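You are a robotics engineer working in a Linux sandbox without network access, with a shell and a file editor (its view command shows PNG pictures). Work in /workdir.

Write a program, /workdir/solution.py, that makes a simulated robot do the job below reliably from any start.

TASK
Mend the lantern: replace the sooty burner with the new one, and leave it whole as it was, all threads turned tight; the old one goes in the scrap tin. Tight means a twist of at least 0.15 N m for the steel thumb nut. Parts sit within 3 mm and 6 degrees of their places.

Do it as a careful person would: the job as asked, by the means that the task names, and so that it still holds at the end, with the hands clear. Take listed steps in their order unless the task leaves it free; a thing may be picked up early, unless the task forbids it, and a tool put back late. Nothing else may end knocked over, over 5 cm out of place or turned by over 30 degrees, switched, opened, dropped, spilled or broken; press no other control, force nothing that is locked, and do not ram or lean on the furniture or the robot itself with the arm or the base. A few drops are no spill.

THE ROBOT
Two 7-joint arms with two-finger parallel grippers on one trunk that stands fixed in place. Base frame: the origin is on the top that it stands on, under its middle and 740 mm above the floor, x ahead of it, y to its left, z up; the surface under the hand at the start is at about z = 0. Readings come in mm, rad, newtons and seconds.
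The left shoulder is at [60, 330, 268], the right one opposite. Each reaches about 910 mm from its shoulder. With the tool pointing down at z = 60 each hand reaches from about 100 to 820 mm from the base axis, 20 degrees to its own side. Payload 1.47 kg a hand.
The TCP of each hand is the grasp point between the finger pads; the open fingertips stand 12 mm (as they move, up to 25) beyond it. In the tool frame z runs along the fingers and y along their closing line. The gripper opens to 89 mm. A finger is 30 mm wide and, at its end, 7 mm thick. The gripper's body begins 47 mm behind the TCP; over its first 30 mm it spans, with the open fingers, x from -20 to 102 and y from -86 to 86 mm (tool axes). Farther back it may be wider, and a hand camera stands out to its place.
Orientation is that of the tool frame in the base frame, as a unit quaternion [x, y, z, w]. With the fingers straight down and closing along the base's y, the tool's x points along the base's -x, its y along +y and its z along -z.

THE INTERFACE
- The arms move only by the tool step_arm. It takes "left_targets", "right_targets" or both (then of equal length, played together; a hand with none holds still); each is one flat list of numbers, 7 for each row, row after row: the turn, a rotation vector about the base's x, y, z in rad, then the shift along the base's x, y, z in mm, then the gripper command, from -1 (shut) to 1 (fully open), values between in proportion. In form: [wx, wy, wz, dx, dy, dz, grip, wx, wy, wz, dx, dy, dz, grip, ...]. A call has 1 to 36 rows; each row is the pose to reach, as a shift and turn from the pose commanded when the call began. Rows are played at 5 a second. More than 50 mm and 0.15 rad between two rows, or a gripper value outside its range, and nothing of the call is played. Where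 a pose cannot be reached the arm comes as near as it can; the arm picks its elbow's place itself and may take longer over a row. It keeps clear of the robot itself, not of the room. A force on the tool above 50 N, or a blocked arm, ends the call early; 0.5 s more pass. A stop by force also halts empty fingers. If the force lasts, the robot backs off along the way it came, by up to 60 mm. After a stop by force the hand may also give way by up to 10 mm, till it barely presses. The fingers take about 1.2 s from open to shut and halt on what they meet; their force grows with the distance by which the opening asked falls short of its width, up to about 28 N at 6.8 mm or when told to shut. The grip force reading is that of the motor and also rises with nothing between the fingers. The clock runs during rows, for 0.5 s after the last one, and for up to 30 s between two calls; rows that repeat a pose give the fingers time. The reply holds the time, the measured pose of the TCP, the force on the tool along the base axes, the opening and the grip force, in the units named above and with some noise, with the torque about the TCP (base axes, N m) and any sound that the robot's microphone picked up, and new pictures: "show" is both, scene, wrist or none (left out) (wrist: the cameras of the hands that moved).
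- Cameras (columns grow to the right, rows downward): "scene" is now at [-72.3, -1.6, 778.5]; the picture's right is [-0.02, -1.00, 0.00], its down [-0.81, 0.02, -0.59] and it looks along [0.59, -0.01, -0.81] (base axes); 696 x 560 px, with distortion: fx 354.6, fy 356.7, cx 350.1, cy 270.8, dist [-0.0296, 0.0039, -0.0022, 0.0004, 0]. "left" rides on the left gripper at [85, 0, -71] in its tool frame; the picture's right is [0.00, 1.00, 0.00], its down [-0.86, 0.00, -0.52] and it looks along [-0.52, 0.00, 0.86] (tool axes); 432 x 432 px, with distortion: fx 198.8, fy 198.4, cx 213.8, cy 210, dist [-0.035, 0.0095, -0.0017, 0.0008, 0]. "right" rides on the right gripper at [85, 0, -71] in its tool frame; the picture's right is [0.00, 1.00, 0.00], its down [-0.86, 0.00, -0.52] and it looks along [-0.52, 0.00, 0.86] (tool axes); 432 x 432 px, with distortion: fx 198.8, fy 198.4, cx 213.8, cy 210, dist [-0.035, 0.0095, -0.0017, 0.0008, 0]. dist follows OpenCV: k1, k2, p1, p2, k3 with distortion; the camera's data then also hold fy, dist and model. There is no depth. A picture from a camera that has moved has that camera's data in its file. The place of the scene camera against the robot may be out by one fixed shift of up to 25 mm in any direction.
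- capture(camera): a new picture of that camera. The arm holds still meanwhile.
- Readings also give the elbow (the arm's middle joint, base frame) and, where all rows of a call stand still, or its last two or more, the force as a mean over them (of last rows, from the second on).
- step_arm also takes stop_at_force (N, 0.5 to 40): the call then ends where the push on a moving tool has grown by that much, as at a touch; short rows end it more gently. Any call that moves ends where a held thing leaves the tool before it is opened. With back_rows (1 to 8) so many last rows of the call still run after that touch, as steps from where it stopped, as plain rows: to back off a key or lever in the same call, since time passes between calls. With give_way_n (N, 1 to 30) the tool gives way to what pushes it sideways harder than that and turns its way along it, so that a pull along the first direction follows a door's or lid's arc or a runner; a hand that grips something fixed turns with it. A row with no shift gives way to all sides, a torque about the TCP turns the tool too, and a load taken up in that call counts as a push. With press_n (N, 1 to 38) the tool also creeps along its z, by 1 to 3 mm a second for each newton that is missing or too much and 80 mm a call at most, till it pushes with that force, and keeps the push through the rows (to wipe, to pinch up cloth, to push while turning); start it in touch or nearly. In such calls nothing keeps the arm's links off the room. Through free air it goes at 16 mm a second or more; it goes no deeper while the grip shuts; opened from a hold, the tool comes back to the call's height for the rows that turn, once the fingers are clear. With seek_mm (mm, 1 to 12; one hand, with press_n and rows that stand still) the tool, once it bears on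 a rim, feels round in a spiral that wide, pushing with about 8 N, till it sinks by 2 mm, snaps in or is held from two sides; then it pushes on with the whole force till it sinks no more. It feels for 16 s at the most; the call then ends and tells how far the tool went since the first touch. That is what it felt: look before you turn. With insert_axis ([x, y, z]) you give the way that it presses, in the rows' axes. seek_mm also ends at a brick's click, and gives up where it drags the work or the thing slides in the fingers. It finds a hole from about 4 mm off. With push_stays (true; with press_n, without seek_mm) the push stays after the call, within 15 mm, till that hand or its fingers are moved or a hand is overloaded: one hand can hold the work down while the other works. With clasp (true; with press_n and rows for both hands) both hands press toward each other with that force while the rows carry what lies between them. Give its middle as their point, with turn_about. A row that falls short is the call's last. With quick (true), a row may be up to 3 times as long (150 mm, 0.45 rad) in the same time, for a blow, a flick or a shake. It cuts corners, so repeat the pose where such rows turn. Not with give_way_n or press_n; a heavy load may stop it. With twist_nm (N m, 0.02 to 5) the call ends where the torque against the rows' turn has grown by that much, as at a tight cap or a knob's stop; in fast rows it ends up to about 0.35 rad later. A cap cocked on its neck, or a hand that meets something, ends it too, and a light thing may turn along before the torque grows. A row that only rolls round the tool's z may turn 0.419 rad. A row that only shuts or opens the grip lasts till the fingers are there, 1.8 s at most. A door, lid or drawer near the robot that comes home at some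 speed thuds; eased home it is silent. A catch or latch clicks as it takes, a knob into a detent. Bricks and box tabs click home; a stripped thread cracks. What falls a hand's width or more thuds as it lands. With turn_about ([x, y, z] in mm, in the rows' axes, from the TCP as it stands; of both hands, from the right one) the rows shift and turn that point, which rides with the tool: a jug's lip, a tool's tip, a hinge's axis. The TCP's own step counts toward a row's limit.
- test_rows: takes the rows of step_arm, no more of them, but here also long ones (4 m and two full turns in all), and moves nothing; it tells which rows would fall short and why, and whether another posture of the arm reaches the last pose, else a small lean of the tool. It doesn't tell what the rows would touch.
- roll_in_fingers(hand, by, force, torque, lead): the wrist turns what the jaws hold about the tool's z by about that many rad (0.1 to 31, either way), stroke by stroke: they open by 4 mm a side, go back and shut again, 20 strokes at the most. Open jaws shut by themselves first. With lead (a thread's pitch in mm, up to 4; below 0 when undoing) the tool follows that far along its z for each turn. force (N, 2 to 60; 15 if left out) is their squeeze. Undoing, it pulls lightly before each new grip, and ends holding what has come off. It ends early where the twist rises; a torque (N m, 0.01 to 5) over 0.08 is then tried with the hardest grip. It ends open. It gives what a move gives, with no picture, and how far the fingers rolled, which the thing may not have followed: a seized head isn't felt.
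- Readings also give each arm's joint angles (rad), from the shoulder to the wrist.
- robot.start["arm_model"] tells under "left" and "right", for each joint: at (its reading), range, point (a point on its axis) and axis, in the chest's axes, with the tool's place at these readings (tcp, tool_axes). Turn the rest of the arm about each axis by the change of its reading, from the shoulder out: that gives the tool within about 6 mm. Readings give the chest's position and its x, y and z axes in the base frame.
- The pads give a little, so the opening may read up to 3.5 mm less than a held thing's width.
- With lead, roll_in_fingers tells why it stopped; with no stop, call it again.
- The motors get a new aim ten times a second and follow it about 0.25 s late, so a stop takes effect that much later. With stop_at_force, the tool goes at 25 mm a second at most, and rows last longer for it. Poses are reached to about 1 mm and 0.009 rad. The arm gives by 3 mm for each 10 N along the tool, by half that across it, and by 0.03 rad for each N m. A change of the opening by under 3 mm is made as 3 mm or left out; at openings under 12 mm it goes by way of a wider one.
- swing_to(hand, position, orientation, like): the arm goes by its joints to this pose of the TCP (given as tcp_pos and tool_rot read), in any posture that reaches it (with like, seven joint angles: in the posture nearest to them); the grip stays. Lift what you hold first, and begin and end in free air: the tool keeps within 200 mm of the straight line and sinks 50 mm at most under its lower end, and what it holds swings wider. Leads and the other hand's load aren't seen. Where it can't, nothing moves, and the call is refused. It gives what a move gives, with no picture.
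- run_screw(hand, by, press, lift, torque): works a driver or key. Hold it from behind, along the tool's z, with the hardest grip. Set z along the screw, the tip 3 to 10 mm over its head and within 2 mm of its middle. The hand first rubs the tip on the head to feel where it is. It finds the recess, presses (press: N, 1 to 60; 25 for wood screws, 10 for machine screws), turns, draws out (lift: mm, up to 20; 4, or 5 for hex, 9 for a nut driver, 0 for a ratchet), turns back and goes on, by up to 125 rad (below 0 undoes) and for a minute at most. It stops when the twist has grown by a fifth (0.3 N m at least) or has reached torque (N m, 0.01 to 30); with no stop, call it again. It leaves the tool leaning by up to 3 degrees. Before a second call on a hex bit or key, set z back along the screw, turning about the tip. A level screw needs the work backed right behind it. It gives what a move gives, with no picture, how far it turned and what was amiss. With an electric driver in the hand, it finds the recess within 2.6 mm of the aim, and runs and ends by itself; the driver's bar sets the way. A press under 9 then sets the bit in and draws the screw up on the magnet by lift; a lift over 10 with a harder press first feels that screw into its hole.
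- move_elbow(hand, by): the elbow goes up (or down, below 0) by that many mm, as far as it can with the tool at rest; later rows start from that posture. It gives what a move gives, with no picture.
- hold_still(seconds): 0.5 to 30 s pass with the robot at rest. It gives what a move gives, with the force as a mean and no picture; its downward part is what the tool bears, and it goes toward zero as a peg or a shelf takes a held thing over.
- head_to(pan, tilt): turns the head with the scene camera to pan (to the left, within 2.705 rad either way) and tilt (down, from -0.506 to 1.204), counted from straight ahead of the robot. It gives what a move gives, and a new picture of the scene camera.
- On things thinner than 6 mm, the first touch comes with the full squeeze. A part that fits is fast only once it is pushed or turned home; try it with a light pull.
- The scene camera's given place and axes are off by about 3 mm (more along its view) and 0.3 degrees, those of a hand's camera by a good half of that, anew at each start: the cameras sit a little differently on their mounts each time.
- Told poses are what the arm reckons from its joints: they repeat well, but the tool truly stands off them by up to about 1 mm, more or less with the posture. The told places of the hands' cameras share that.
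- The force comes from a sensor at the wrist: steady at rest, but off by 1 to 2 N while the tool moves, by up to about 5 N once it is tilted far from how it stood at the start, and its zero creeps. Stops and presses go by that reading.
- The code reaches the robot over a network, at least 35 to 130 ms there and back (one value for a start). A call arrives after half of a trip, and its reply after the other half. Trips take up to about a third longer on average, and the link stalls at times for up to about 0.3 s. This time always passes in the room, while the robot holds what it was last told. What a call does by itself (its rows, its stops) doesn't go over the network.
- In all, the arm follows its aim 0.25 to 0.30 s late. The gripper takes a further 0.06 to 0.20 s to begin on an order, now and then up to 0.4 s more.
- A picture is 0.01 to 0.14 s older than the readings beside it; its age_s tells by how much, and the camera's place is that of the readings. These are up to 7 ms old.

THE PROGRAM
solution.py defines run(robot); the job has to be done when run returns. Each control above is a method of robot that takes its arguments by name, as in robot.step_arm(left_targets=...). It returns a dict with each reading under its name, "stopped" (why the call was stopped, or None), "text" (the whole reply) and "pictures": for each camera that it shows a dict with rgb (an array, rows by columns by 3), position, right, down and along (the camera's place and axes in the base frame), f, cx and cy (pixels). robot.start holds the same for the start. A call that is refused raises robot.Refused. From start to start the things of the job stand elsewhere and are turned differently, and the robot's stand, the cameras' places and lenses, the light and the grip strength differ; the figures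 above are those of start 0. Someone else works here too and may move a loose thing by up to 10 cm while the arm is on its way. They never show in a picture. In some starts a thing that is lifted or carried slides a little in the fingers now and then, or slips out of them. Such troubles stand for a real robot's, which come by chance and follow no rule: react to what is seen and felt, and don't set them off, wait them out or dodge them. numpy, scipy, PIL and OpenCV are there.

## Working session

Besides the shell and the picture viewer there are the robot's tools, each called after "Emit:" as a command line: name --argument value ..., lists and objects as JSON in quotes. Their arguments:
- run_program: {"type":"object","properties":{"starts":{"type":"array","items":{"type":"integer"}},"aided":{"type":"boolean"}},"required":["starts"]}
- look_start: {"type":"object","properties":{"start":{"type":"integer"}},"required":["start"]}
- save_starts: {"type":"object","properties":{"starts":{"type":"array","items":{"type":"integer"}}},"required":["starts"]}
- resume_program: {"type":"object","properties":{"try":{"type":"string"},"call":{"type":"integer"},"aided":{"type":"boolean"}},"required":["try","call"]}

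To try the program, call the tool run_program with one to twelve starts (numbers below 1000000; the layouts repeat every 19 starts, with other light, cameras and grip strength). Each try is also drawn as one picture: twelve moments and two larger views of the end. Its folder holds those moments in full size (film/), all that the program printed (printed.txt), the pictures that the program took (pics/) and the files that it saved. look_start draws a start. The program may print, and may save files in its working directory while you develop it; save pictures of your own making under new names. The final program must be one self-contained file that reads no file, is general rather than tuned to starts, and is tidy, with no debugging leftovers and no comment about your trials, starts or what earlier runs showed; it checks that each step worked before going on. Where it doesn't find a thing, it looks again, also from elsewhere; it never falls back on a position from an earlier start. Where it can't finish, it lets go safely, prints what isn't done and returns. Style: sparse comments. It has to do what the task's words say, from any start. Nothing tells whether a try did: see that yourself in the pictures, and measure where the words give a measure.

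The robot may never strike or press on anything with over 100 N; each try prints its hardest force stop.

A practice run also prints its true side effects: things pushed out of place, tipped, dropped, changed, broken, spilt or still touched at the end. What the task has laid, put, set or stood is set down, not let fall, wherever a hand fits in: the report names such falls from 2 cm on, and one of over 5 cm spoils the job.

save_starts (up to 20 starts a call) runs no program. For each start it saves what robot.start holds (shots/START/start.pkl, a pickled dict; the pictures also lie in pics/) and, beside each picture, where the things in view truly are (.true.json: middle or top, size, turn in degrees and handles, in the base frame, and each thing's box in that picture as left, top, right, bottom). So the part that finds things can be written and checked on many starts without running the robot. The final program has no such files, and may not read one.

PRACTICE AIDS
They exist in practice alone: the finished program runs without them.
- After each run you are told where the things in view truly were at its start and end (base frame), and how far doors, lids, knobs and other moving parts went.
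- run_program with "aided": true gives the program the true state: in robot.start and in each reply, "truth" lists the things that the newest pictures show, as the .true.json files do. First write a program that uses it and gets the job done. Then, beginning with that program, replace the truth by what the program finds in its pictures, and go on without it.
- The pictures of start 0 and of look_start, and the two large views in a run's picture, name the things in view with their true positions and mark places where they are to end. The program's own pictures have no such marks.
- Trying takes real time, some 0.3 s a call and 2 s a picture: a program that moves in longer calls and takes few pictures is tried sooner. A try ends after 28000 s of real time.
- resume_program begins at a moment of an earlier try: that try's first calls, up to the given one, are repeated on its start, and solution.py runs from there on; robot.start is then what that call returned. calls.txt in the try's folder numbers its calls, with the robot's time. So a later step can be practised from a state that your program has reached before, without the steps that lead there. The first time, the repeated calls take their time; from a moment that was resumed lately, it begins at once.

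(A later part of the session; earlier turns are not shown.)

```bash
cd /workdir && cat src/00* src/10_shapes.py src/15_arms.py src/20_sight.py 2>/dev/null
```

```text
"""Mend the lantern: take it apart, swap the burner, build it up again and tighten the nuts.

Lengths are in mm and angles in rad. A pose is a 4x4 matrix in the base frame.
"""
from copy import copy
from dataclasses import dataclass
from functools import partial
from itertools import islice, product

import cv2
import numpy as np
from scipy.ndimage import gaussian_filter1d, maximum_filter
from scipy.sparse.csgraph import dijkstra
from scipy.spatial import ConvexHull
from scipy.spatial.distance import cdist
from scipy.spatial.transform import Rotation

DEG = np.pi / 180
UP = np.array([0.0, 0.0, 1.0])
HANDS = ("left", "right")


class Trouble(Exception):
    """A step did not work."""


# ---------------------------------------------------------------- poses

def norm(v):
    return np.linalg.norm(v, axis=-1)


def wrap(angle):
    return (angle + np.pi) % (2 * np.pi) - np.pi


def pose(shift=(0, 0, 0), turn=(0, 0, 0)):
    T = np.eye(4)
    T[:3, :3] = cv2.Rodrigues(np.array(turn, float))[0]
    T[:3, 3] = shift
    return T


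def standing(x, y, z=0.0, yaw=0.0):
    return pose((x, y, z), (0, 0, yaw))


def downward(x, y, z, yaw=0.0, lean=0.0):
    """Tool pose with the fingers down and the camera toward yaw; lean tips the fingers that way."""
    return standing(x, y, z, yaw) @ pose(turn=(np.pi, 0, 0)) @ pose(turn=(0, lean, 0))


def raised(T, dz):
    return pose((0, 0, dz)) @ T


def spun(T, angle):
    """T turned about the upright through its own origin."""
    return pose(T[:3, 3], (0, 0, angle)) @ pose(-T[:3, 3]) @ T


def backed(tool, distance):
    return tool @ pose((0, 0, -distance))


def yaw_of(T):
    return np.arctan2(T[1, 0], T[0, 0])


def tilt_of(T):
    return np.arccos(np.clip(T[2, 2], -1, 1))


def turn_between(A, B):
    return Rotation.from_matrix(B[:3, :3] @ A[:3, :3].T).as_rotvec()


def between(A, B, share):
    T = pose(turn=share * turn_between(A, B)) @ A
    T[:3, 3] = A[:3, 3] + share * (B[:3, 3] - A[:3, 3])
    return T


def gap(A, B):
    return norm(A[:3, 3] - B[:3, 3])


def apply(T, points):
    return np.asarray(points, float) @ T[:3, :3].T + T[:3, 3]


def circle(n):
    angles = np.arange(n) * 2 * np.pi / n
    return np.stack([np.cos(angles), np.sin(angles)], -1)


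inverse = np.linalg.inv


# ---------------------------------------------------------------- shapes of the parts

class Solid:
    """A convex piece. `look` says how its outline shows; one that `hides` covers what is behind."""

    def __init__(self, look, points, hides=True, weight=1.0):
        self.look, self.points, self.weight = look, np.asarray(points, float), weight
        self.planes = np.unique(ConvexHull(self.points).equations.round(5), axis=0) if hides else None

    def moved(self, T):
        return Solid(self.look, apply(T, self.points), self.planes is not None, self.weight)

    def looking(self, look):
        return Solid(look, self.points, self.planes is not None, self.weight)


def turned(look, *profile, **options):
    sides = 48 if max(r for r, _ in profile) > 15 else 20
    points = [(*(r * c), z) for r, z in profile for c in circle(sides)]
    return Solid(look, points, **{"hides": len(profile) > 1, **options})


def block(look, xs, ys, zs, **options):
    return Solid(look, list(product(xs, ys, zs)), **options)


def placed(solids, T):
    return [solid.moved(T) for solid in solids]


POST = 52.0
ON_EDGE = (np.pi / 2, 0, 0)
BASE = [
    turned("blue", (66, 0), (66, 3.7), (63, 24), (59.2, 29.2), (17, 35)),
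    turned("brass", (8.5, 28), (8.5, 41.3)).moved(pose((0, -45, 0))),
    *[piece.moved(pose((x, 0, 0))) for x in (POST, -POST) for piece in (
        turned("blue", (5.3, 26), (5.3, 151)),
        turned("edge", (2.85, 151), (2.85, 167), weight=2.0))],
]
COLLAR = [turned("brass", (17.4, 33), (17.4, 45.3)), turned("hole", (13.4, 45.3))]
HOOD = [
    turned("blue", (29.8, 0), (30.4, 12), (19, 18)),
    turned("blue", (19, 12), (19, 36.5)),
    turned("blue", (25.9, 36.5), (25.9, 37.3), (8, 45)),
    block("blue", (-61.7, 61.7), (-8, 8), (7, 12), weight=1.5),
    turned(None, (10, -2), (12, 0), (10, 2)).moved(pose((0, 0, 56), ON_EDGE)),
]
HOLES = [turned("edge", (3.6, 12), weight=2.0).moved(pose((x, 0, 0))) for x in (POST, -POST)]
NUT = [
    turned("edge", (11.7, 3.6), (12.1, 14.9), weight=0.4),
    turned("edge", (12, 15)),
    turned("edge", (6.5, 0), (6.5, 4)),
    *[turned("hole", (3.2, z), weight=4.0) for z in (0, 15)],
]
BURNER = [
    turned("brass", (11, 0), (11, 9)),
    turned("brass", (28.3, 9.6), (29.3, 21.2), hides=False),
    turned(None, (28, 9.6), (28, 13)),
    turned("edge", (13.9, 14), (13.9, 31), (8, 39), weight=0.3),
    block("pale", (-5.8, 5.8), (-1.3, 1.3), (39, 42)),
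    turned("brass", (5.9, 38.3), (5.9, 41.3), weight=2.5).moved(pose((0, 0, 11.8), ON_EDGE)),
]
SOOTY = [solid.looking("hole" if solid.look == "brass" else None) for solid in BURNER]
GLOBE = [
    turned("glass", (25, 0), (31, 12), (35, 25), (38, 38), (36.5, 52), (32, 66), weight=0.4),
    turned("line", (23.6, 100.5), weight=2.0),
]
TIN_RIM = [(sx * 49 + 11 * x, sy * 39 + 11 * y) for sx in (-1, 1) for sy in (-1, 1) for x, y in circle(12)]
TIN = [Solid("edge", [(x, y, 28) for x, y in TIN_RIM], hides=False)]
OPEN_FINGERS = [piece for side in (-1, 1) for piece in (
    block("dark", (-14.1, 14), (side * 44.4, side * 47.4), (-25, 9.9)),
    block("dark", (-14, 14.6), (side * 46.4, side * 52.4), (-28, 10.45)),
    block("dark", (-9, 9), (side * 49.4, side * 57.5), (-35, -1.3)),
    block(None, (-20, 20), (side * 41.4, side * 95), (-80, -20)))]


def fingers(opening):
    """The gripper as its own camera sees it, in the tool frame."""
    tip = np.interp(opening, (0, 24, 50, 70, 89), (25, 25, 22.7, 18.5, 12)) + 1.5
    inner = opening / 2 - 1.2
    solids = [block(None, (-30, 31), (-60, 60), (-90, -45))]
    for side in (-1, 1):
        solids += [block(None, (-17, 17), (side * inner, side * (inner + 10)), (tip - 46, tip)),
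                   block(None, (-12, 12), (side * inner, side * (inner + 17)), (tip - 46, tip - 8)),
                   block(None, (-19, 19), (side * (inner + 3), side * (inner + 50)), (tip - 90, tip - 34))]
    return solids


# ---------------------------------------------------------------- model of the arms

# The left arm is the mirror image of the right one.
MIRROR = {"right": np.eye(4), "left": np.diag([1.0, -1, 1, 1])}
FOOT = {"right": np.array([60.0, -330]), "left": np.array([60.0, 330])}
OTHER = {"left": "right", "right": "left"}
CHAIN = [pose(shift, (twist * DEG, 0, 0)) for shift, twist in (
    ((0, 0, 268), 0), ((0, 0, 0), -90), ((0, -293, 0), 90), ((52.5, 0, 0), 90),
    ((77.5, -342.5, 0), 90), ((0, 0, 0), 90), ((76, 97, 0), -90))]
SENSE = np.array([1, 1, 1, -1, 1, 1, 1])
LOWEST = np.array([-2.95, -1.9, -2.95, 0.65, -2.95, -1.55, -2.95])
HIGHEST = np.array([2.95, 1.95, 2.95, 3.1, 2.95, 3.0, 2.95])


def balls(*capsules):
    """Rows of x, y, z, radius that fill the given (end, end, radius) capsules."""
    return np.array([(*point, r) for a, b, r in capsules
                     for point in np.linspace(a, b, 1 + int(np.ceil(norm(np.subtract(a, b)) / r)))])


def apart(own, others):
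    """The room between each of the own balls and the nearest of the others."""
    distances = cdist(own.reshape(-1, 4)[:, :3], others[:, :3]) - others[:, 3]
    return distances.min(1, initial=1e3).reshape(own.shape[:-1]) - own[..., 3]


NO_BALLS = np.zeros((0, 4))
LINK_BALLS = [
    balls(((0, 0, 40), (0, 0, 225), 48), ((0, 0, 0), (0, 0, 0), 65), ((-60, 0, 25), (-80, 0, 25), 25)),
    balls(((0, 0, 0), (0, 0, 0), 54)),
    balls(((0, 0, 65), (0, -110, 72), 51), ((0, -125, 35), (0, -130, 0), 48), ((0, -175, 0), (0, -220, 0), 47)),
    balls(((20, 0, -40), (52, 0, 0), 52)),
    balls(((0, 0, 45), (60, -60, 50), 47), ((70, -85, 20), (77, -200, 0), 43)),
    balls(((0, 15, -105), (0, 30, -70), 40), ((0, 35, -35), (0, 40, 0), 37)),
    balls(((0, 0, 0), (76, 0, 0), 43), ((76, 40, 0), (76, 80, 0), 42)),
    balls(((0, -20, -80), (0, -10, -145), 36), ((0, 20, -80), (0, 10, -145), 36), ((55, 0, -120), (95, 0, -82), 20),
          ((-42, -12, -102), (-42, 12, -102), 24), ((0, 60, -40), (0, 36, 6), 18), ((0, -60, -40), (0, -36, 6), 18)),
]
BALL_LINK = np.concatenate([[k] * len(rows) for k, rows in enumerate(LINK_BALLS)])
TRUNK = balls(((0, 0, 15), (0, 0, 15), 60), ((-85, 0, 90), (48, 0, 90), 34), ((0, 0, 110), (-160, 0, 800), 27),
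              ((-140, 0, 850), (-140, 0, 850), 125))


def links(joints):
    """Frames of the right arm's foot and links for rows of joint angles; the last is the tool's."""
    angles = np.atleast_2d(joints) * SENSE + (0, 0, 0, np.pi, 0, 0, 0)
    spins = np.tile(np.eye(4), (*angles.shape, 1, 1))
    spins[..., 0, 0] = spins[..., 1, 1] = np.cos(angles)
    spins[..., 1, 0], spins[..., 0, 1] = np.sin(angles), -np.sin(angles)
    spins[:, 6, 2, 3] = 150
    frames = [np.tile(standing(*FOOT["right"]), (len(angles), 1, 1))]
    for k, step in enumerate(CHAIN):
        frames.append(frames[-1] @ step @ spins[:, k])
    return np.stack(frames, 1)


def tool_at(side, joints):
    return MIRROR[side] @ links(joints)[0, -1] @ MIRROR[side]


def body(side, joints, load=NO_BALLS):
    """Balls that fill the arm and its load (balls in the tool frame), for rows of joint angles."""
    rows = np.vstack([*LINK_BALLS, load @ MIRROR[side]])
    frames = links(joints)[:, np.append(BALL_LINK, np.full(len(load), 7))]
    centres = (frames[..., :3, :3] @ rows[:, :3, None])[..., 0] + frames[..., :3, 3]
    return np.concatenate([centres, np.tile(rows[:, 3:], (len(frames), 1, 1))], -1) @ MIRROR[side]


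def postures(side, tools, swivel=0.0):
    """Elbow-up joint angles for each tool pose, with the third joint at swivel, and which are valid."""
    goals = MIRROR[side] @ np.reshape(tools, (-1, 4, 4)) @ MIRROR[side]
    flange = goals[:, :3, 3] - 247 * goals[:, :3, 2] - (*FOOT["right"], 268)
    heading = np.arctan2(flange[:, 1], flange[:, 0])
    outward = np.c_[np.cos(heading), np.sin(heading), 0 * heading]
    pitch = np.arctan2((goals[:, :3, 2] * outward).sum(1), -goals[:, 2, 2])
    out, up = norm(flange[:, :2]) - 76 * np.cos(pitch), flange[:, 2] - 76 * np.sin(pitch)
    upper, lower = np.hypot(293, 52.5), np.hypot(342.5, 77.5)
    span = np.clip(np.hypot(out, up), 60, upper + lower - 1)
    q = np.zeros((len(goals), 7))
    q[:, 0] = heading
    q[:, 1] = (np.arctan2(out, up) - np.arccos((upper ** 2 + span ** 2 - lower ** 2) / (2 * upper * span))
               - np.arctan2(52.5, 293))
    q[:, 3] = (np.arccos((span ** 2 - upper ** 2 - lower ** 2) / (2 * upper * lower))
               + np.arctan2(52.5, 293) + np.arctan2(77.5, 342.5))
    q[:, 5] = np.pi - q[:, 3] - q[:, 1] - pitch
    unrolled = links(q)[:, -1]
    q[:, 6] = np.arctan2(*[(goals[:, :3, 0] * unrolled[:, :3, k]).sum(1) for k in (1, 0)])
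    q[:, 2] = swivel
    q[:, 0] -= swivel
    free = [0, 1, 3, 4, 5, 6]
    for _ in range(12):
        frames = links(q)
        tool, axes = frames[:, -1], frames[:, 1:, :3, 2][:, free]
        miss = np.c_[(goals[:, :3, 3] - tool[:, :3, 3]) / 300,
                     0.5 * np.cross(tool[:, :3, :3], goals[:, :3, :3], axis=1).sum(2)]
        if abs(miss).max() < 1e-4:
            break
        rates = np.concatenate([np.cross(axes, tool[:, None, :3, 3] - frames[:, 1:, :3, 3][:, free]) / 300, axes], -1)
        step = np.linalg.solve(rates @ rates.transpose(0, 2, 1) + 1e-4 * np.eye(6), rates @ miss[..., None])[..., 0]
        q[:, free] += SENSE[free] * step / np.maximum(1, 2 * abs(step).max(1, keepdims=True))
    q[:, [0, 4, 6]] = wrap(q[:, [0, 4, 6]])
    return q, (norm(miss) < 1e-3) & (q > LOWEST).all(1) & (q < HIGHEST).all(1)


# ---------------------------------------------------------------- fitting shapes to pictures

class Mount:
    """How a camera truly sits against its told place: a shift and a turn in its own axes."""

    def __init__(self, shift, turn):
        self.error = np.zeros(6)
        self.certainty = np.diag([shift ** -2.0] * 3 + [turn ** -2.0] * 3)


class View:
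    """A picture with its camera. `screens` are (solids, pose) pairs that may hide other things."""

    def __init__(self, picture, mount, screens=()):
        self.rgb = np.asarray(picture["rgb"], np.float32)
        self.tones = np.log(self.rgb + 40) @ TONES
        self.told = np.eye(4)
        self.told[:3] = np.array([picture[key] for key in ("right", "down", "along", "position")]).T
        self.focal = np.array([picture["f"], picture.get("fy", picture["f"])])
        self.centre = np.array([picture["cx"], picture["cy"]])
        self.dist = picture.get("dist", (0, 0, 0, 0, 0))
        self.mount, self.screens = mount, list(screens)
        self.open = np.ones(self.rgb.shape[:2], np.float32)

    @property
    def camera(self):
        return self.told @ pose(self.mount.error[:3], self.mount.error[3:])

    def pixels(self, local):
        depth = np.maximum(local[..., 2], 1e-3)
        x, y = np.clip(local[..., 0] / depth, -3, 3), np.clip(local[..., 1] / depth, -3, 3)
        k1, k2, p1, p2, k3 = self.dist
        r2 = np.minimum(x * x + y * y, 3)
        k = 1 + r2 * (k1 + r2 * (k2 + r2 * k3))
        bent = np.stack([x * k + 2 * p1 * x * y + p2 * (r2 + 2 * x * x),
                         y * k + p1 * (r2 + 2 * y * y) + 2 * p2 * x * y], -1)
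        return bent * self.focal + self.centre

    def project(self, points):
        return self.pixels(apply(inverse(self.camera), points))

    def paint(self, mask, points):
        local = apply(inverse(self.camera), points)
        local = local[local[:, 2] > 0.25 * norm(local)]
        if len(local) > 2:
            cv2.fillConvexPoly(mask, cv2.convexHull(self.pixels(local).round().astype(np.int32)), 0)

    def blank(self, robot_balls):
        """Leave out the parts of the picture that show the robot."""
        for ball in robot_balls:
            self.paint(self.open, ball[:3] + (1.2 * ball[3] + 4) * SPHERE)

    def behind(self, screens):
        view = copy(self)
        view.screens = self.screens + screens
        return view

    @property
    def clear(self):
        mask = self.open.copy()
        for solids, T in self.screens:
            for solid in solids:
                self.paint(mask, apply(T, solid.points))
        return mask


SPHERE = np.array([(*(np.cos(rise) * c), np.sin(rise)) for rise in np.arange(-75, 76, 25) * DEG for c in circle(14)])
# From red, green and blue to brightness, warmth and greenness.
TONES = np.array([[1 / 3, 1, -1], [1 / 3, 0, 2], [1 / 3, -1, -1]], np.float32)


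def sample(image, pixels):
    flat = pixels.reshape(-1, 2).astype(np.float32)
    grid = np.resize(flat, (len(flat) // 1024 + 1, 1024, 2))
    values = cv2.remap(image, grid, None, cv2.INTER_LINEAR)
    return values.reshape(-1, *image.shape[2:])[:len(flat)].reshape(*pixels.shape[:-1], *image.shape[2:])


def hidden(solids, eye, points):
    """Which points lie behind one of the solids, seen from eye."""
    covered = np.zeros(len(points), bool)
    for solid in solids:
        if solid.planes is None:
            continue
        rate = (points - eye) @ solid.planes[:, :3].T + 1e-9
        cross = -(solid.planes[:, :3] @ eye + solid.planes[:, 3] + 0.25) / rate
        enter = np.where(rate < 0, cross, 0).max(1)
        leave = np.where(rate > 0, cross, 1).min(1)
        covered |= np.maximum(enter, 0) < np.minimum(leave, 1)
    return covered


class Outline:
    """Points on the visible outlines of a shape, in its own frame, with their normals in the picture."""

    def __init__(self, shape, T, view, spacing=2.5):
        to_camera = inverse(view.camera) @ T
        rows, looks = [np.zeros((0, 6))], []
        for solid in shape:
            local = apply(to_camera, solid.points)
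            if solid.look is None or local[:, 2].min() < 5:
                continue
            order = cv2.convexHull((1e3 * local[:, :2] / local[:, 2:]).astype(np.float32), returnPoints=False)[:, 0]
            order = np.append(order, order[0])
            corners = solid.points[order]
            run = np.append(0, np.cumsum(norm(np.diff(view.pixels(local[order]), axis=0)) + 1e-6))
            stops = np.arange(spacing / 2, run[-1], spacing)
            side = np.searchsorted(run, stops) - 1
            along = corners[side + 1] - corners[side]
            points = corners[side] + along * ((stops - run[side]) / np.diff(run)[side])[:, None]
            way = view.pixels(apply(to_camera, points + 0.01 * along)) - view.pixels(apply(to_camera, points))
            way /= norm(way)[:, None] + 1e-12
            rows.append(np.c_[points, way[:, 1], -way[:, 0], np.full(len(points), solid.weight)])
            looks += [solid.look] * len(points)
        rows = np.vstack(rows)
        eye, world = view.camera[:3, 3], apply(T, rows[:, :3])
        own_eye, looks = apply(inverse(T), eye), np.array(looks, str)
        beyond = np.where(looks == "dark", 3.0, 1.0)[:, None]
        keep = ~hidden(shape, own_eye, own_eye + beyond * (rows[:, :3] - own_eye))
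        self.whole = rows[keep, 5].sum()
        for solids, S in view.screens:
            keep &= ~hidden(solids, apply(inverse(S), eye), apply(inverse(S), world))
        pixels = view.project(world)
        for reach in (-3, 3):
            keep &= sample(view.open, pixels + reach * rows[:, 3:5]) > 0.99
        self.view, self.looks = view, looks[keep]
        self.points, self.normals, self.weights = rows[keep, :3], rows[keep, 3:5], rows[keep, 5]

    def strength(self, step, bend):
        """How well changes of tone across the outline (step: outward slope) suit each point's look."""
        light, warm, green = np.moveaxis(step, -1, 0)
        anything = np.sqrt(light ** 2 + warm ** 2 + green ** 2)
        kinds = {"blue": np.maximum(warm, 0) + 0.25 * abs(light),
                 "pale": 1.5 * np.maximum(warm, 0),
                 "glass": 4 * np.maximum(warm, 0),
                 "brass": 0.6 * np.maximum(-warm - green, 0) + 0.5 * abs(light),
                 "hole": np.maximum(light, 0),
                 "dark": np.maximum(light, 0),
                 "line": 4 * np.maximum(-bend[..., 0], 0)}
        for look, value in kinds.items():
            anything = np.where(self.looks == look, value, anything)
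        return anything

    def match(self, poses, blur):
        """Mean edge strength under the outline for each of many poses."""
        tones = cv2.GaussianBlur(self.view.tones, (0, 0), blur)
        to_camera = inverse(self.view.camera) @ poses
        pixels = self.view.pixels(self.points @ to_camera[:, :3, :3].transpose(0, 2, 1) + to_camera[:, None, :3, 3])
        reach = self.normals * (0.6 + blur)
        inner, middle, outer = (sample(tones, pixels + k * reach) for k in (-1, 0, 1))
        strength = self.strength(outer - inner, outer + inner - 2 * middle)
        return strength / (strength + 0.15) @ self.weights

    def offsets(self, T, reach):
        """How far the nearest clear edge lies from each point, in pixels, and how clear it is."""
        steps = np.arange(-reach - 2, reach + 2.1, 0.5)
        pixels = self.view.project(apply(T, self.points)) + steps[:, None, None] * self.normals
        along = self.normals[:, ::-1] * (1, -1)
        colours = sum(sample(self.view.rgb, pixels + k * along) for k in (-1, 0, 1)) / 3 + 40
        tones = (colours / colours.mean(0) - 1) @ TONES
        strength = self.strength(2 * gaussian_filter1d(tones, 1.4, 0, 1, mode="nearest"),
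                                 4 * gaussian_filter1d(tones, 1.9, 0, 2, mode="nearest"))
        peaks = strength[1:-1] * ((strength[1:-1] >= strength[2:]) & (strength[1:-1] > strength[:-2]))
        best = np.argmax(np.sqrt(peaks) * np.exp(-0.7 * (steps[1:-1, None] / reach) ** 2), 0)
        index = np.arange(len(best))
        before, top, after = (strength[best + k, index] for k in (0, 1, 2))
        fine = np.clip(0.25 * (after - before) / (2 * top - before - after + 1e-9), -0.25, 0.25)
        top = peaks[best, index]
        return steps[best + 1] + fine, top ** 2 / (top ** 2 + 0.04 ** 2)


def search(shape, T, views, span, step, yaws=(0.0,)):
    """The best of the poses on a level grid about T."""
    shifts = np.arange(-span, span + step / 2, step)
    best, best_score = T, -1.0
    for yaw in yaws:
        middle = spun(T, yaw)
        poses = np.repeat(middle[None], len(shifts) ** 2, 0)
        poses[:, :2, 3] += list(product(shifts, shifts))
        score, weight = np.zeros(len(poses)), 5.0
        for view in views:
            blur = max(0.5, 0.45 * step * view.focal[0] / gap(view.camera, T))
            outline = Outline(shape, middle, view, 2.5 + blur)
            if len(outline.points):
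                score += outline.match(poses, blur)
                weight += outline.weights.sum()
        if score.max() / weight > best_score:
            best, best_score = poses[score.argmax()], score.max() / weight
    return best, best_score


def refine(shape, T, views, freedom=(50, 50, 0, 0, 0, 1), reaches=(4, 3, 2, 1.5, 1.5), calibrate=False):
    """Draw the outline onto the pictures' edges. Returns the pose and the share of it that is met.

    freedom: how far the pose may be off, as shifts along and turns about its own axes.
    calibrate: the views are of one camera, whose mount is fitted too.
    """
    mount = views[0].mount
    prior = np.zeros((13, 13))
    prior[:6, :6] = np.diag((np.array(freedom, float) + 1e-6) ** -2)
    prior[6:12, 6:12] = mount.certainty if calibrate else 1e12 * np.eye(6)
    prior[12, 12] = 0.3 ** -2
    total, quality = np.zeros(13), 0.0
    for reach in reaches:
        normal, pull, met, seen, whole = prior.copy(), -prior @ total, 0.0, 0.0, 0.0
        for view in views:
            outline = Outline(shape, T, view)
            whole += outline.whole
            if len(outline.points) < 4:
                continue
            offset, clear = outline.offsets(T, reach)
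            offset -= total[12]
            to_camera = inverse(view.camera) @ T
            local = apply(to_camera, outline.points)
            slope = ((view.pixels(local[:, None] + 0.01 * np.eye(3)) - view.pixels(local)[:, None])
                     * outline.normals[:, None]).sum(-1) / 0.01
            own = slope @ to_camera[:3, :3]
            rows = np.c_[own, np.cross(outline.points, own), -slope, -np.cross(local, slope), np.ones(len(own))]
            weight = outline.weights * clear / (1 + (offset / (0.4 * reach)) ** 2) / 1.5 ** 2
            normal += rows.T @ (rows * weight[:, None])
            pull += rows.T @ (weight * offset)
            met += outline.weights @ (clear * (abs(offset) < 1.2))
            seen += outline.weights.sum()
        change = np.linalg.solve(normal, pull)
        total += change
        T = T @ pose(change[:3], change[3:6])
        if calibrate:
            mount.error = mount.error + change[6:12]
        quality = met / max(seen, 0.35 * whole, 1e-6)
    if calibrate:
        mount.certainty = inverse(inverse(normal)[6:12, 6:12])
    return T, quality
```

```bash
cd /workdir && cat src/30_room.py src/40_things.py src/50_hands.py src/55_eyes.py
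```

```text
# ---------------------------------------------------------------- the table seen from above

CELL = 5.0
GRID = np.stack(np.meshgrid(np.arange(-600, 1150, CELL), np.arange(-1100, 1100, CELL), indexing="ij"), -1)


def on_grid(layer, points):
    cells = np.clip((np.asarray(points)[..., :2] - GRID[0, 0]) / CELL, 0, np.array(GRID.shape[:2]) - 1)
    return sample(layer, cells[..., ::-1])


class Plan:
    """Views laid onto a level plane, with their tones counted from those of the wood near a point."""

    def __init__(self, views, height=0.0, near=(150, 0)):
        points = np.dstack([GRID, np.full(GRID.shape[:2], height)])
        tones, seen = [], []
        for view in views:
            local = apply(inverse(view.camera), points)
            pixels = view.pixels(local)
            tones.append(sample(np.log(cv2.GaussianBlur(view.rgb, (0, 0), 0.8) + 8) @ TONES, pixels))
            seen.append((sample(view.clear, pixels) > 0.99) & (local[..., 2] > 0.5 * norm(local))
                        & (norm(local) < 2.2 * view.camera[2, 3]))
        self.tones, self.seen = np.array(tones), np.array(seen)
        for mount in {view.mount for view in views}:
            own = [view.mount is mount for view in views]
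            wood = self.tones[own][self.seen[own] & (norm(GRID - near) < 300)]
            self.tones[own] -= np.median(wood, 0) if len(wood) else 0
            self.seen[own] &= len(wood) > 800

    def share(self, colour):
        """For each cell, the share of the views seeing it in which it has that colour."""
        light, warm, green = np.moveaxis(self.tones, -1, 0)
        has = {"wood": (warm > -0.16) & (light > -1.1),
               "blue": (warm < -0.7) & (light < 0.25),
               "brass": green > 0.2,
               "grey": (warm < -0.22) & (warm > -0.8) & (light > -1.0),
               "glass": (warm < -0.11) & (warm > -0.5) & (light > -0.5),
               "soot": (light < -0.7) & (warm < 0) & (warm > -0.7)}[colour]
        return self.mean(has)

    def mean(self, layers):
        return ((layers * self.seen).sum(0) / np.maximum(self.seen.sum(0), 1)).astype(np.float32)

    def patches(self, colour, radius, where):
        """The likeliest middles of a patch of that colour and size with wood around it."""
        offsets = np.arange(-radius - 35, radius + 36, CELL)
        distance = np.hypot(*np.meshgrid(offsets, offsets))
        known = self.seen.any(0).astype(np.float32)

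        def around(layer, kernel):
            kernel = (kernel / kernel.sum()).astype(np.float32)
            return cv2.filter2D(layer, -1, kernel) / np.maximum(cv2.filter2D(known, -1, kernel), 0.6)

        inside = self.share(colour)
        score = around(inside, distance < radius) * where
        score *= around(self.share("wood") * (1 - inside), abs(distance - radius - 22) < 12) ** 2
        peaks = (score == maximum_filter(score, int(2 * radius / CELL))) & (score > 0.04)
        order = np.argsort(-score[peaks])[:4]
        return list(zip(GRID[peaks][order], score[peaks][order]))


class Room:
    """The table's edges, which of them may be walls, and what stands on it besides the job's things."""

    CLUTTER_HEIGHT = 280

    def __init__(self, views, robot_balls):
        plan = Plan(views)
        self.edges = self.find_edges(plan)
        # An edge that a shoulder's sweep, the head or an arm overhangs cannot be a wall.
        overhangs = np.vstack([*[(*foot, 0, 125) for foot in FOOT.values()], (-160, 0, 0, 45),
                               robot_balls - (0, 0, 0, 35)])
        self.walls = self.edges[(self.inside(overhangs, self.edges) > overhangs[:, 3:]).all(0)]
        self.margin = self.inside(GRID, self.edges).min(-1).astype(np.float32)
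        warm = plan.mean(plan.tones[..., 1])
        clutter = (warm < -0.22) & (plan.share("wood") < 0.3) & (self.margin > 25)
        labels = cv2.connectedComponents(cv2.medianBlur(clutter.astype(np.uint8), 5))[1]
        cores = cv2.blur((clutter & (warm < -0.33)).astype(np.float32), (11, 11)) > 0.85
        bulky = np.isin(labels, labels[cores]) & (labels > 0)
        self.free = CELL * cv2.distanceTransform((~bulky).astype(np.uint8), cv2.DIST_L2, 5).clip(0, 200)

    @staticmethod
    def inside(points, edges):
        return edges[:, 2] - points[..., :2] @ edges[:, :2].T

    @staticmethod
    def find_edges(plan):
        """Four rows of outward normal and distance: the nearest long lines at which the wood ends."""
        known = cv2.erode(plan.seen.any(0).astype(np.uint8), np.ones((7, 7))) > 0
        light, warm = (cv2.GaussianBlur(plan.mean(plan.tones[..., k]), (0, 0), 1.2) for k in (0, 1))
        known &= cv2.dilate(warm, np.ones((5, 5))) > -0.12
        points = GRID[known]
        light_slope, warm_slope = (np.stack(np.gradient(layer), -1)[known] for layer in (light, warm))

        def votes(angle, among=slice(None)):
            normal = np.array([np.cos(angle), np.sin(angle)])
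            drop = np.clip((0.25 * abs(light_slope @ normal) - warm_slope @ normal - 0.012) / 0.02, 0, 1)
            bins = np.clip((points @ normal / CELL + 0.5).astype(int), 0, 299)[among]
            share = np.bincount(bins, drop[among], 300) / (maximum_filter(np.bincount(bins, minlength=300), 5) + 20)
            share[:int((max(foot @ normal for foot in [*FOOT.values(), np.zeros(2)]) + 30) / CELL)] = 0
            return gaussian_filter1d(share, 0.8)

        angle = max(np.arange(0, 90, 1.0) * DEG, key=lambda a: sum(votes(a + k * np.pi / 2).max() for k in range(4)))
        angles = angle + np.arange(4) * np.pi / 2
        edges = np.c_[np.cos(angles), np.sin(angles), [CELL * votes(a).argmax() for a in angles]]
        for k in (0, 1, 2, 3) * 2:
            share = votes(angles[k], (Room.inside(points, edges[[k - 1, k - 3]]) > 0).all(1))
            peaks = np.flatnonzero((share == maximum_filter(share, 9)) & (share > max(0.7 * share.max(), 0.42)))
            edges[k, 2] = CELL * peaks[0] if len(peaks) else 1100
        return edges


# ---------------------------------------------------------------- the things of the job

@dataclass(eq=False)
class Thing:
    name: str
    shape: list
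    bulk: np.ndarray            # balls that enclose it
    colour: str
    radius: float
    grips: tuple = ()           # tool poses in its own frame
    width: float = 0.0          # between the pads
    opening: float = 0.0        # of the fingers on their way to it
    seat: np.ndarray = None     # its pose on the lantern's base
    depth: float = 0.0          # how far it sinks into its seat
    play: float = 0.0           # how far off it may be and still go in
    yaws: tuple = (0, 90)       # angles in degrees from the line of the posts at which the hand fits there
    round: bool = False
    seated: bool = False
    lost: bool = False          # it has to be looked for near its place
    place: np.ndarray = None

    def balls_at(self, T):
        return np.c_[apply(T, self.bulk[:, :3]), self.bulk[:, 3]]

    def wrapped(self, margin):
        """A screen that covers the thing with a margin."""
        points = self.bulk[:, None, :3] + (self.bulk[:, None, 3:] + margin) * SPHERE[::3]
        return [Solid(None, points.reshape(-1, 3), hides=False)], self.place


def from_above(height, degrees):
    return tuple(downward(0, 0, height, angle * DEG) for angle in degrees)


def lantern_base():
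    bulk = balls(*[((*(38 * c), 16), (*(38 * c), 16), 30) for c in circle(8)],
                 *[((x, 0, 45), (x, 0, 160), 12) for x in (POST, -POST)])
    by_the_cap = [backed(downward(0, 0, 180, yaw * DEG, lean * DEG), 14)
                  for yaw in range(15, 360, 30) for lean in (0, 13, -13, 24, -24)]
    return Thing("lantern", BASE, bulk, "blue", 66, by_the_cap, 51.5, 61)


def nut(name, x):
    return Thing(name, NUT, balls(((0, 0, 8), (0, 0, 8), 14)), "grey", 12, from_above(30, range(0, 360, 45)),
                 22.5, 32, standing(x, 0, 156), depth=5.2, play=0.8, round=True, seated=True)


def hood():
    bulk = balls(((0, 0, 18), (0, 0, 26), 33), ((0, 0, 56), (0, 0, 56), 13), ((-54, 0, 10), (54, 0, 10), 12))
    return Thing("hood", HOOD + HOLES, bulk, "blue", 32, from_above(72, (0, 180)),
                 4, 20, standing(0, 0, 144), depth=16.7, play=1.1, yaws=(0, 10), seated=True)


def globe():
    bulk = balls(((0, 0, 28), (0, 0, 45), 39), ((0, 0, 82), (0, 0, 82), 31))
    return Thing("globe", GLOBE, bulk, "glass", 38, from_above(106, range(0, 360, 30)),
                 50.2, 64, standing(0, 0, 50), depth=6.7, play=1.8, yaws=(0, 40), round=True, seated=True)


def burner(name, shape, colour, seated):
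    bulk = balls(((0, 0, 16), (0, 0, 16), 31), ((0, -36, 12), (0, -36, 12), 9))
    grips = from_above(49, (0, 35, 70, 110, 145, 180, 215, 250, 290, 325))
    return Thing(name, shape, bulk, colour, 29, grips, 27.7, 38, standing(0, 0, 36),
                 depth=9.7, play=0.9, yaws=(26, 44), seated=seated)


def scrap_tin():
    return Thing("scrap tin", TIN, balls(*[((-38, y, 10), (38, y, 10), 31) for y in (-28, 28)]), "grey", 52)


class Table:
    """Where each thing is thought to be."""

    def __init__(self):
        self.lantern, self.hood, self.globe, self.tin = lantern_base(), hood(), globe(), scrap_tin()
        self.nuts = [nut("first thumb nut", POST), nut("second thumb nut", -POST)]
        self.old, self.new = burner("sooty burner", SOOTY, "soot", True), burner("new burner", BURNER, "brass", False)
        self.parts = [*self.nuts, self.hood, self.globe, self.old, self.new]
        self.room = None
        self.home = None        # where the lantern stood when it was first touched

    @property
    def things(self):
        return [thing for thing in (self.lantern, self.tin, *self.parts) if thing.place is not None]

    @property
    def seated(self):
        return [part for part in self.parts if part.seated]

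    @property
    def assembly(self):
        return [self.lantern, *self.seated]

    def set_lantern(self, place):
        before, self.lantern.place = self.lantern.place, place
        for part in self.seated:
            part.place = place @ (part.seat if before is None else inverse(before) @ part.place)


# ---------------------------------------------------------------- driving an arm

CAMERA = pose((85.1, 0, -70.3), (-0.426, -0.426, 1.529))
WIDE, SHUT = 89.0, 0.0


class Arm:
    """`aim` is the pose last commanded; `load` is the thing held, and `grip` the tool's pose in its frame."""

    def __init__(self, robot, side):
        self.robot, self.side, self.reply = robot, side, robot.start
        self.mount, self.calibrated = Mount(1.5, 0.003), False
        self.bias = np.zeros(3)
        self.load = self.grip = None
        self.opening = WIDE
        view = View(robot.start["pictures"][side], self.mount)
        self.bias = (view.told @ inverse(CAMERA) - self.tool)[:3, 3]
        self.aim = self.tool

    def reading(self, name):
        return np.array(self.reply[f"{self.side}_{name}"], float)

    @property
    def joints(self):
        return self.reading("joint angles")

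    @property
    def width(self):
        return float(self.reading("gripper_width"))

    @property
    def strain(self):
        """The upward force on the tool, and the twist about the upright."""
        return np.array([self.reading("contact_force")[2], self.reading("torque")[2]])

    @property
    def tool(self):
        return pose(self.reading("tcp_pos") + self.bias, Rotation.from_quat(self.reading("tool_rot")).as_rotvec())

    @property
    def load_balls(self):
        return self.load.balls_at(inverse(self.grip)) if self.load else NO_BALLS

    @property
    def balls(self):
        return body(self.side, self.joints, self.load_balls)[0]

    def call(self, control, aim, **arguments):
        self.reply = control(**arguments)
        stopped = self.reply["stopped"] or ""
        self.aim = self.tool if stopped else aim
        if self.load:
            self.load.place = self.tool @ inverse(self.grip)
            if self.width < 0.4 * self.load.width or "left the tool" in stopped:
                thing, self.load = self.load, None
                thing.lost = True
                raise Trouble(f"the {thing.name} slipped out of the fingers")
        return stopped

    def play(self, steps, **stop):
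        """Go through (pose, opening) rows. Returns False where the asked stop ended them."""
        for first in range(0, len(steps), 36):
            rows = [float(value) for T, opening in steps[first:first + 36]
                    for value in (*turn_between(self.aim, T), *(T - self.aim)[:3, 3], 2 * opening / WIDE - 1)]
            goal, self.opening = steps[first:first + 36][-1]
            stopped = self.call(self.robot.step_arm, goal, **{f"{self.side}_targets": rows}, **stop)
            if stopped and not stop:
                raise Trouble(stopped)
            if stopped:
                return False
            if gap(self.tool, goal) > 8:
                raise Trouble(f"the {self.side} arm fell short")
        return True

    def line(self, goal, step=20.0, turn=0.12):
        count = int(np.ceil(max(gap(self.aim, goal) / step, norm(turn_between(self.aim, goal)) / turn, 1)))
        return [between(self.aim, goal, (k + 1) / count) for k in range(count)]

    def glide(self, goal, step=20.0, turn=0.12, rest=0, **stop):
        return self.play([(T, self.opening) for T in self.line(goal, step, turn) + [goal] * rest], **stop)

    def ease(self, goal, step=5.0):
        """Move slowly where nothing ought to be touched."""
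        if not self.glide(goal, step, stop_at_force=4):
            raise Trouble(f"the {self.side} hand met something")

    def set_opening(self, opening):
        if opening != self.opening:
            self.play([(self.aim, opening)])

    def swing(self, joints):
        """Returns False where the robot refuses."""
        goal = tool_at(self.side, joints)
        try:
            stopped = self.call(self.robot.swing_to, goal, hand=self.side, like=joints.tolist(),
                                position=goal[:3, 3].tolist(),
                                orientation=Rotation.from_matrix(goal[:3, :3]).as_quat().tolist())
        except self.robot.Refused:
            return False
        if stopped:
            raise Trouble(stopped)
        return True

    def rest(self):
        self.call(self.robot.hold_still, self.aim, seconds=0.8)
        return self.strain


# ---------------------------------------------------------------- looking

class Eyes:
    PANS = (2.2, 1.1, 0.0, -1.1, -2.2)
    GOOD_FIT = {"glass": 0.35}

    def __init__(self, robot, arms, table):
        self.robot, self.arms, self.table = robot, arms, table
        self.head, self.head_shift = Mount(5, 0.005), np.zeros(3)

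    def head_views(self, pans=PANS):
        views = [View(self.robot.head_to(pan=pan, tilt=0.95)["pictures"]["scene"], self.head) for pan in pans]
        for view in views:
            view.told[:3, 3] += self.head_shift
            view.blank(np.vstack([TRUNK[:-3], *[arm.balls for arm in self.arms.values()]]))
        return views

    def hand_view(self, arm, reply=None):
        view = View((reply or self.robot.capture(camera=arm.side))["pictures"][arm.side], arm.mount)
        view.screens = [(fingers(arm.width), view.told @ inverse(CAMERA))]
        view.blank(np.vstack([TRUNK, arm.balls[:sum(BALL_LINK < 6)], self.arms[OTHER[arm.side]].balls]))
        return view

    def start_view(self, arm):
        """The first picture of a hand's camera, whose mount is fitted to the fingers in it."""
        bare = View(self.robot.start["pictures"][arm.side], arm.mount)
        if refine(OPEN_FINGERS, bare.told @ inverse(CAMERA), [bare], [0] * 6, (7, 5, 3, 2, 1.5, 1.5), True)[1] < 0.6:
            arm.mount = Mount(1.5, 0.003)
        return self.hand_view(arm, self.robot.start)

    def calibrate_hand(self, arm, views):
        """Fit the turn of a hand's camera to views of the lantern from several sides."""
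        lantern = self.table.lantern
        shape, views = self.shape_of(lantern, firm=True), self.among(lantern, views)
        self.settle(lantern, refine(shape, lantern.place, views, calibrate=True)[0])
        arm.calibrated = True

    def calibrate_head(self, views):
        """Shift the head's views so that they show the lantern where a hand's camera found it."""
        lantern, rows, misses = self.table.lantern, [0.4 * np.eye(3)], [np.zeros(3)]
        shape = self.shape_of(lantern)
        for view in views:
            outline = Outline(shape, lantern.place, view)
            if outline.weights.sum() > 0.7 * outline.whole + 5:
                ray = (lantern.place - view.camera)[:3, 3]
                rows.append(np.c_[np.eye(2), -ray[:2] / ray[2]])
                misses.append((lantern.place - search(shape, lantern.place, [view], 44, 2)[0])[:2, 3])
        shift = np.linalg.lstsq(np.vstack(rows), np.concatenate(misses), rcond=None)[0]
        self.head_shift += shift
        for view in views:
            view.told[:3, 3] += shift

    def shape_of(self, thing, firm=False):
        """The lantern comes with its parts. These have play, so in its firm shape they only hide it."""
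        if thing is not self.table.lantern:
            return thing.shape
        bare = not (self.table.old.seated or self.table.new.seated)
        return BASE + COLLAR * bare + [solid.looking(None) if firm or part.shape is GLOBE else solid
                                       for part in self.table.seated
                                       for solid in placed(part.shape, inverse(thing.place) @ part.place)]

    def others(self, thing):
        own = self.table.assembly if thing is self.table.lantern else [thing]
        return [other for other in self.table.things if other not in own and not other.lost]

    def among(self, thing, views):
        screens = [(other.shape, other.place) for other in self.others(thing)]
        return [view.behind(screens) for view in views]

    def is_good(self, thing, quality):
        return quality > self.GOOD_FIT.get(thing.colour, 0.5)

    def settle(self, thing, place):
        thing.lost = False
        if thing is self.table.lantern:
            self.table.set_lantern(place)
        thing.place = place

    def fit(self, thing, place, views):
        shift, turn = (1, 0.02) if thing.seated else (50, 0.04)
        return refine(self.shape_of(thing, firm=True), place, views, (shift, shift, 0, 0, 0, 0 if thing.round else turn))

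    def confirm(self, thing, views):
        """Fit the thing close to where it is thought to be; if it isn't there, it counts as lost."""
        place, views = thing.place, self.among(thing, views)
        if not thing.seated:
            plain = not thing.round and not any(arm.load for arm in self.arms.values())
            place = search(self.shape_of(thing), place, views, 7.5, 1.5, np.arange(-15, 16, 3) * DEG if plain else (0,))[0]
        place, quality = self.fit(thing, place, views)
        if self.is_good(thing, quality):
            self.settle(thing, place)
        elif not thing.seated:
            thing.lost = True
            self.find(thing, views, thing.place[:2, 3])
            raise Trouble(f"the {thing.name} is not where it was")

    def patches(self, thing, views, near, span):
        """Likely points for the thing, by its colour, outside what other things cover."""
        screens = [other.wrapped(5) for other in self.others(thing)]
        plan = Plan([view.behind(screens) for view in views], np.clip(thing.bulk[:, 2].mean(), 8, 20), near)
        where = norm(GRID - near) < span
        if self.table.room:
            where &= (self.table.room.margin > 0) & (self.table.room.free > 0)
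        return [point for point, _ in plan.patches(thing.colour, thing.radius, where)]

    def find(self, thing, views, near):
        """Look for the thing standing anywhere around a point."""
        shape, fits = self.shape_of(thing), []
        points, views = self.patches(thing, views, near, 260), self.among(thing, views)
        for point in points:
            place = search(shape, standing(*point, 0, yaw_of(thing.place)), views, 30, 2)[0]
            if not thing.round:
                place = search(shape, place, views, 9, 3, np.arange(0, 360, 6) * DEG)[0]
                place = search(shape, place, views, 3, 1.5, np.arange(-6, 7, 2) * DEG)[0]
            fits.append(self.fit(thing, place, views))
        place, quality = max(fits, key=lambda fit: fit[1], default=(None, 0))
        if self.is_good(thing, quality):
            self.settle(thing, self.facing(place, views) if thing is self.table.lantern else place)
        return not thing.lost

    def facing(self, place, views):
        """Of the lantern's two poses half a turn apart, the one with the brass filler cap where it is seen."""
        shape, tally = self.shape_of(self.table.lantern), 0.0
        tops = np.array([(x, side * y, 42.5) for side in (-1, 1) for x in (-3, 3) for y in (42, 48)])
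        for view in views:
            pixels = view.project(apply(place, tops))
            shown = sample(view.clear, pixels) * ~hidden(shape, apply(inverse(place), view.camera[:3, 3]), tops)
            tally -= (shown * sample(view.tones, pixels)[:, 1]) @ np.sign(tops[:, 1])
        return place if tally > 0 else spun(place, np.pi)

    def check_grip(self, arm, view):
        """See how the load sits in the fingers, in which it may have slid."""
        thing, pinch = arm.load, arm.tool @ pose((0, 0, 19))
        held = inverse(pinch) @ thing.place
        shape, spin = placed(thing.shape, held), 0 if thing.round else 0.08
        found, quality = refine(shape, pinch, [view], (1.5, 0.5, 0, 0, 0, spin), (5, 4, 3, 2, 1.5))
        slid, slid_quality = refine(shape, pinch, [view], (0.5, 0.5, 4, 0, 0.05, spin), (8, 6, 4, 3, 2, 1.5))
        if (pinch - slid)[2, 3] > 1.5 and slid_quality > quality - 0.02 or slid_quality > quality + 0.1:
            found, quality = slid, slid_quality
        if self.is_good(thing, quality):
            thing.place = found @ held
            arm.grip = inverse(thing.place) @ arm.tool
```

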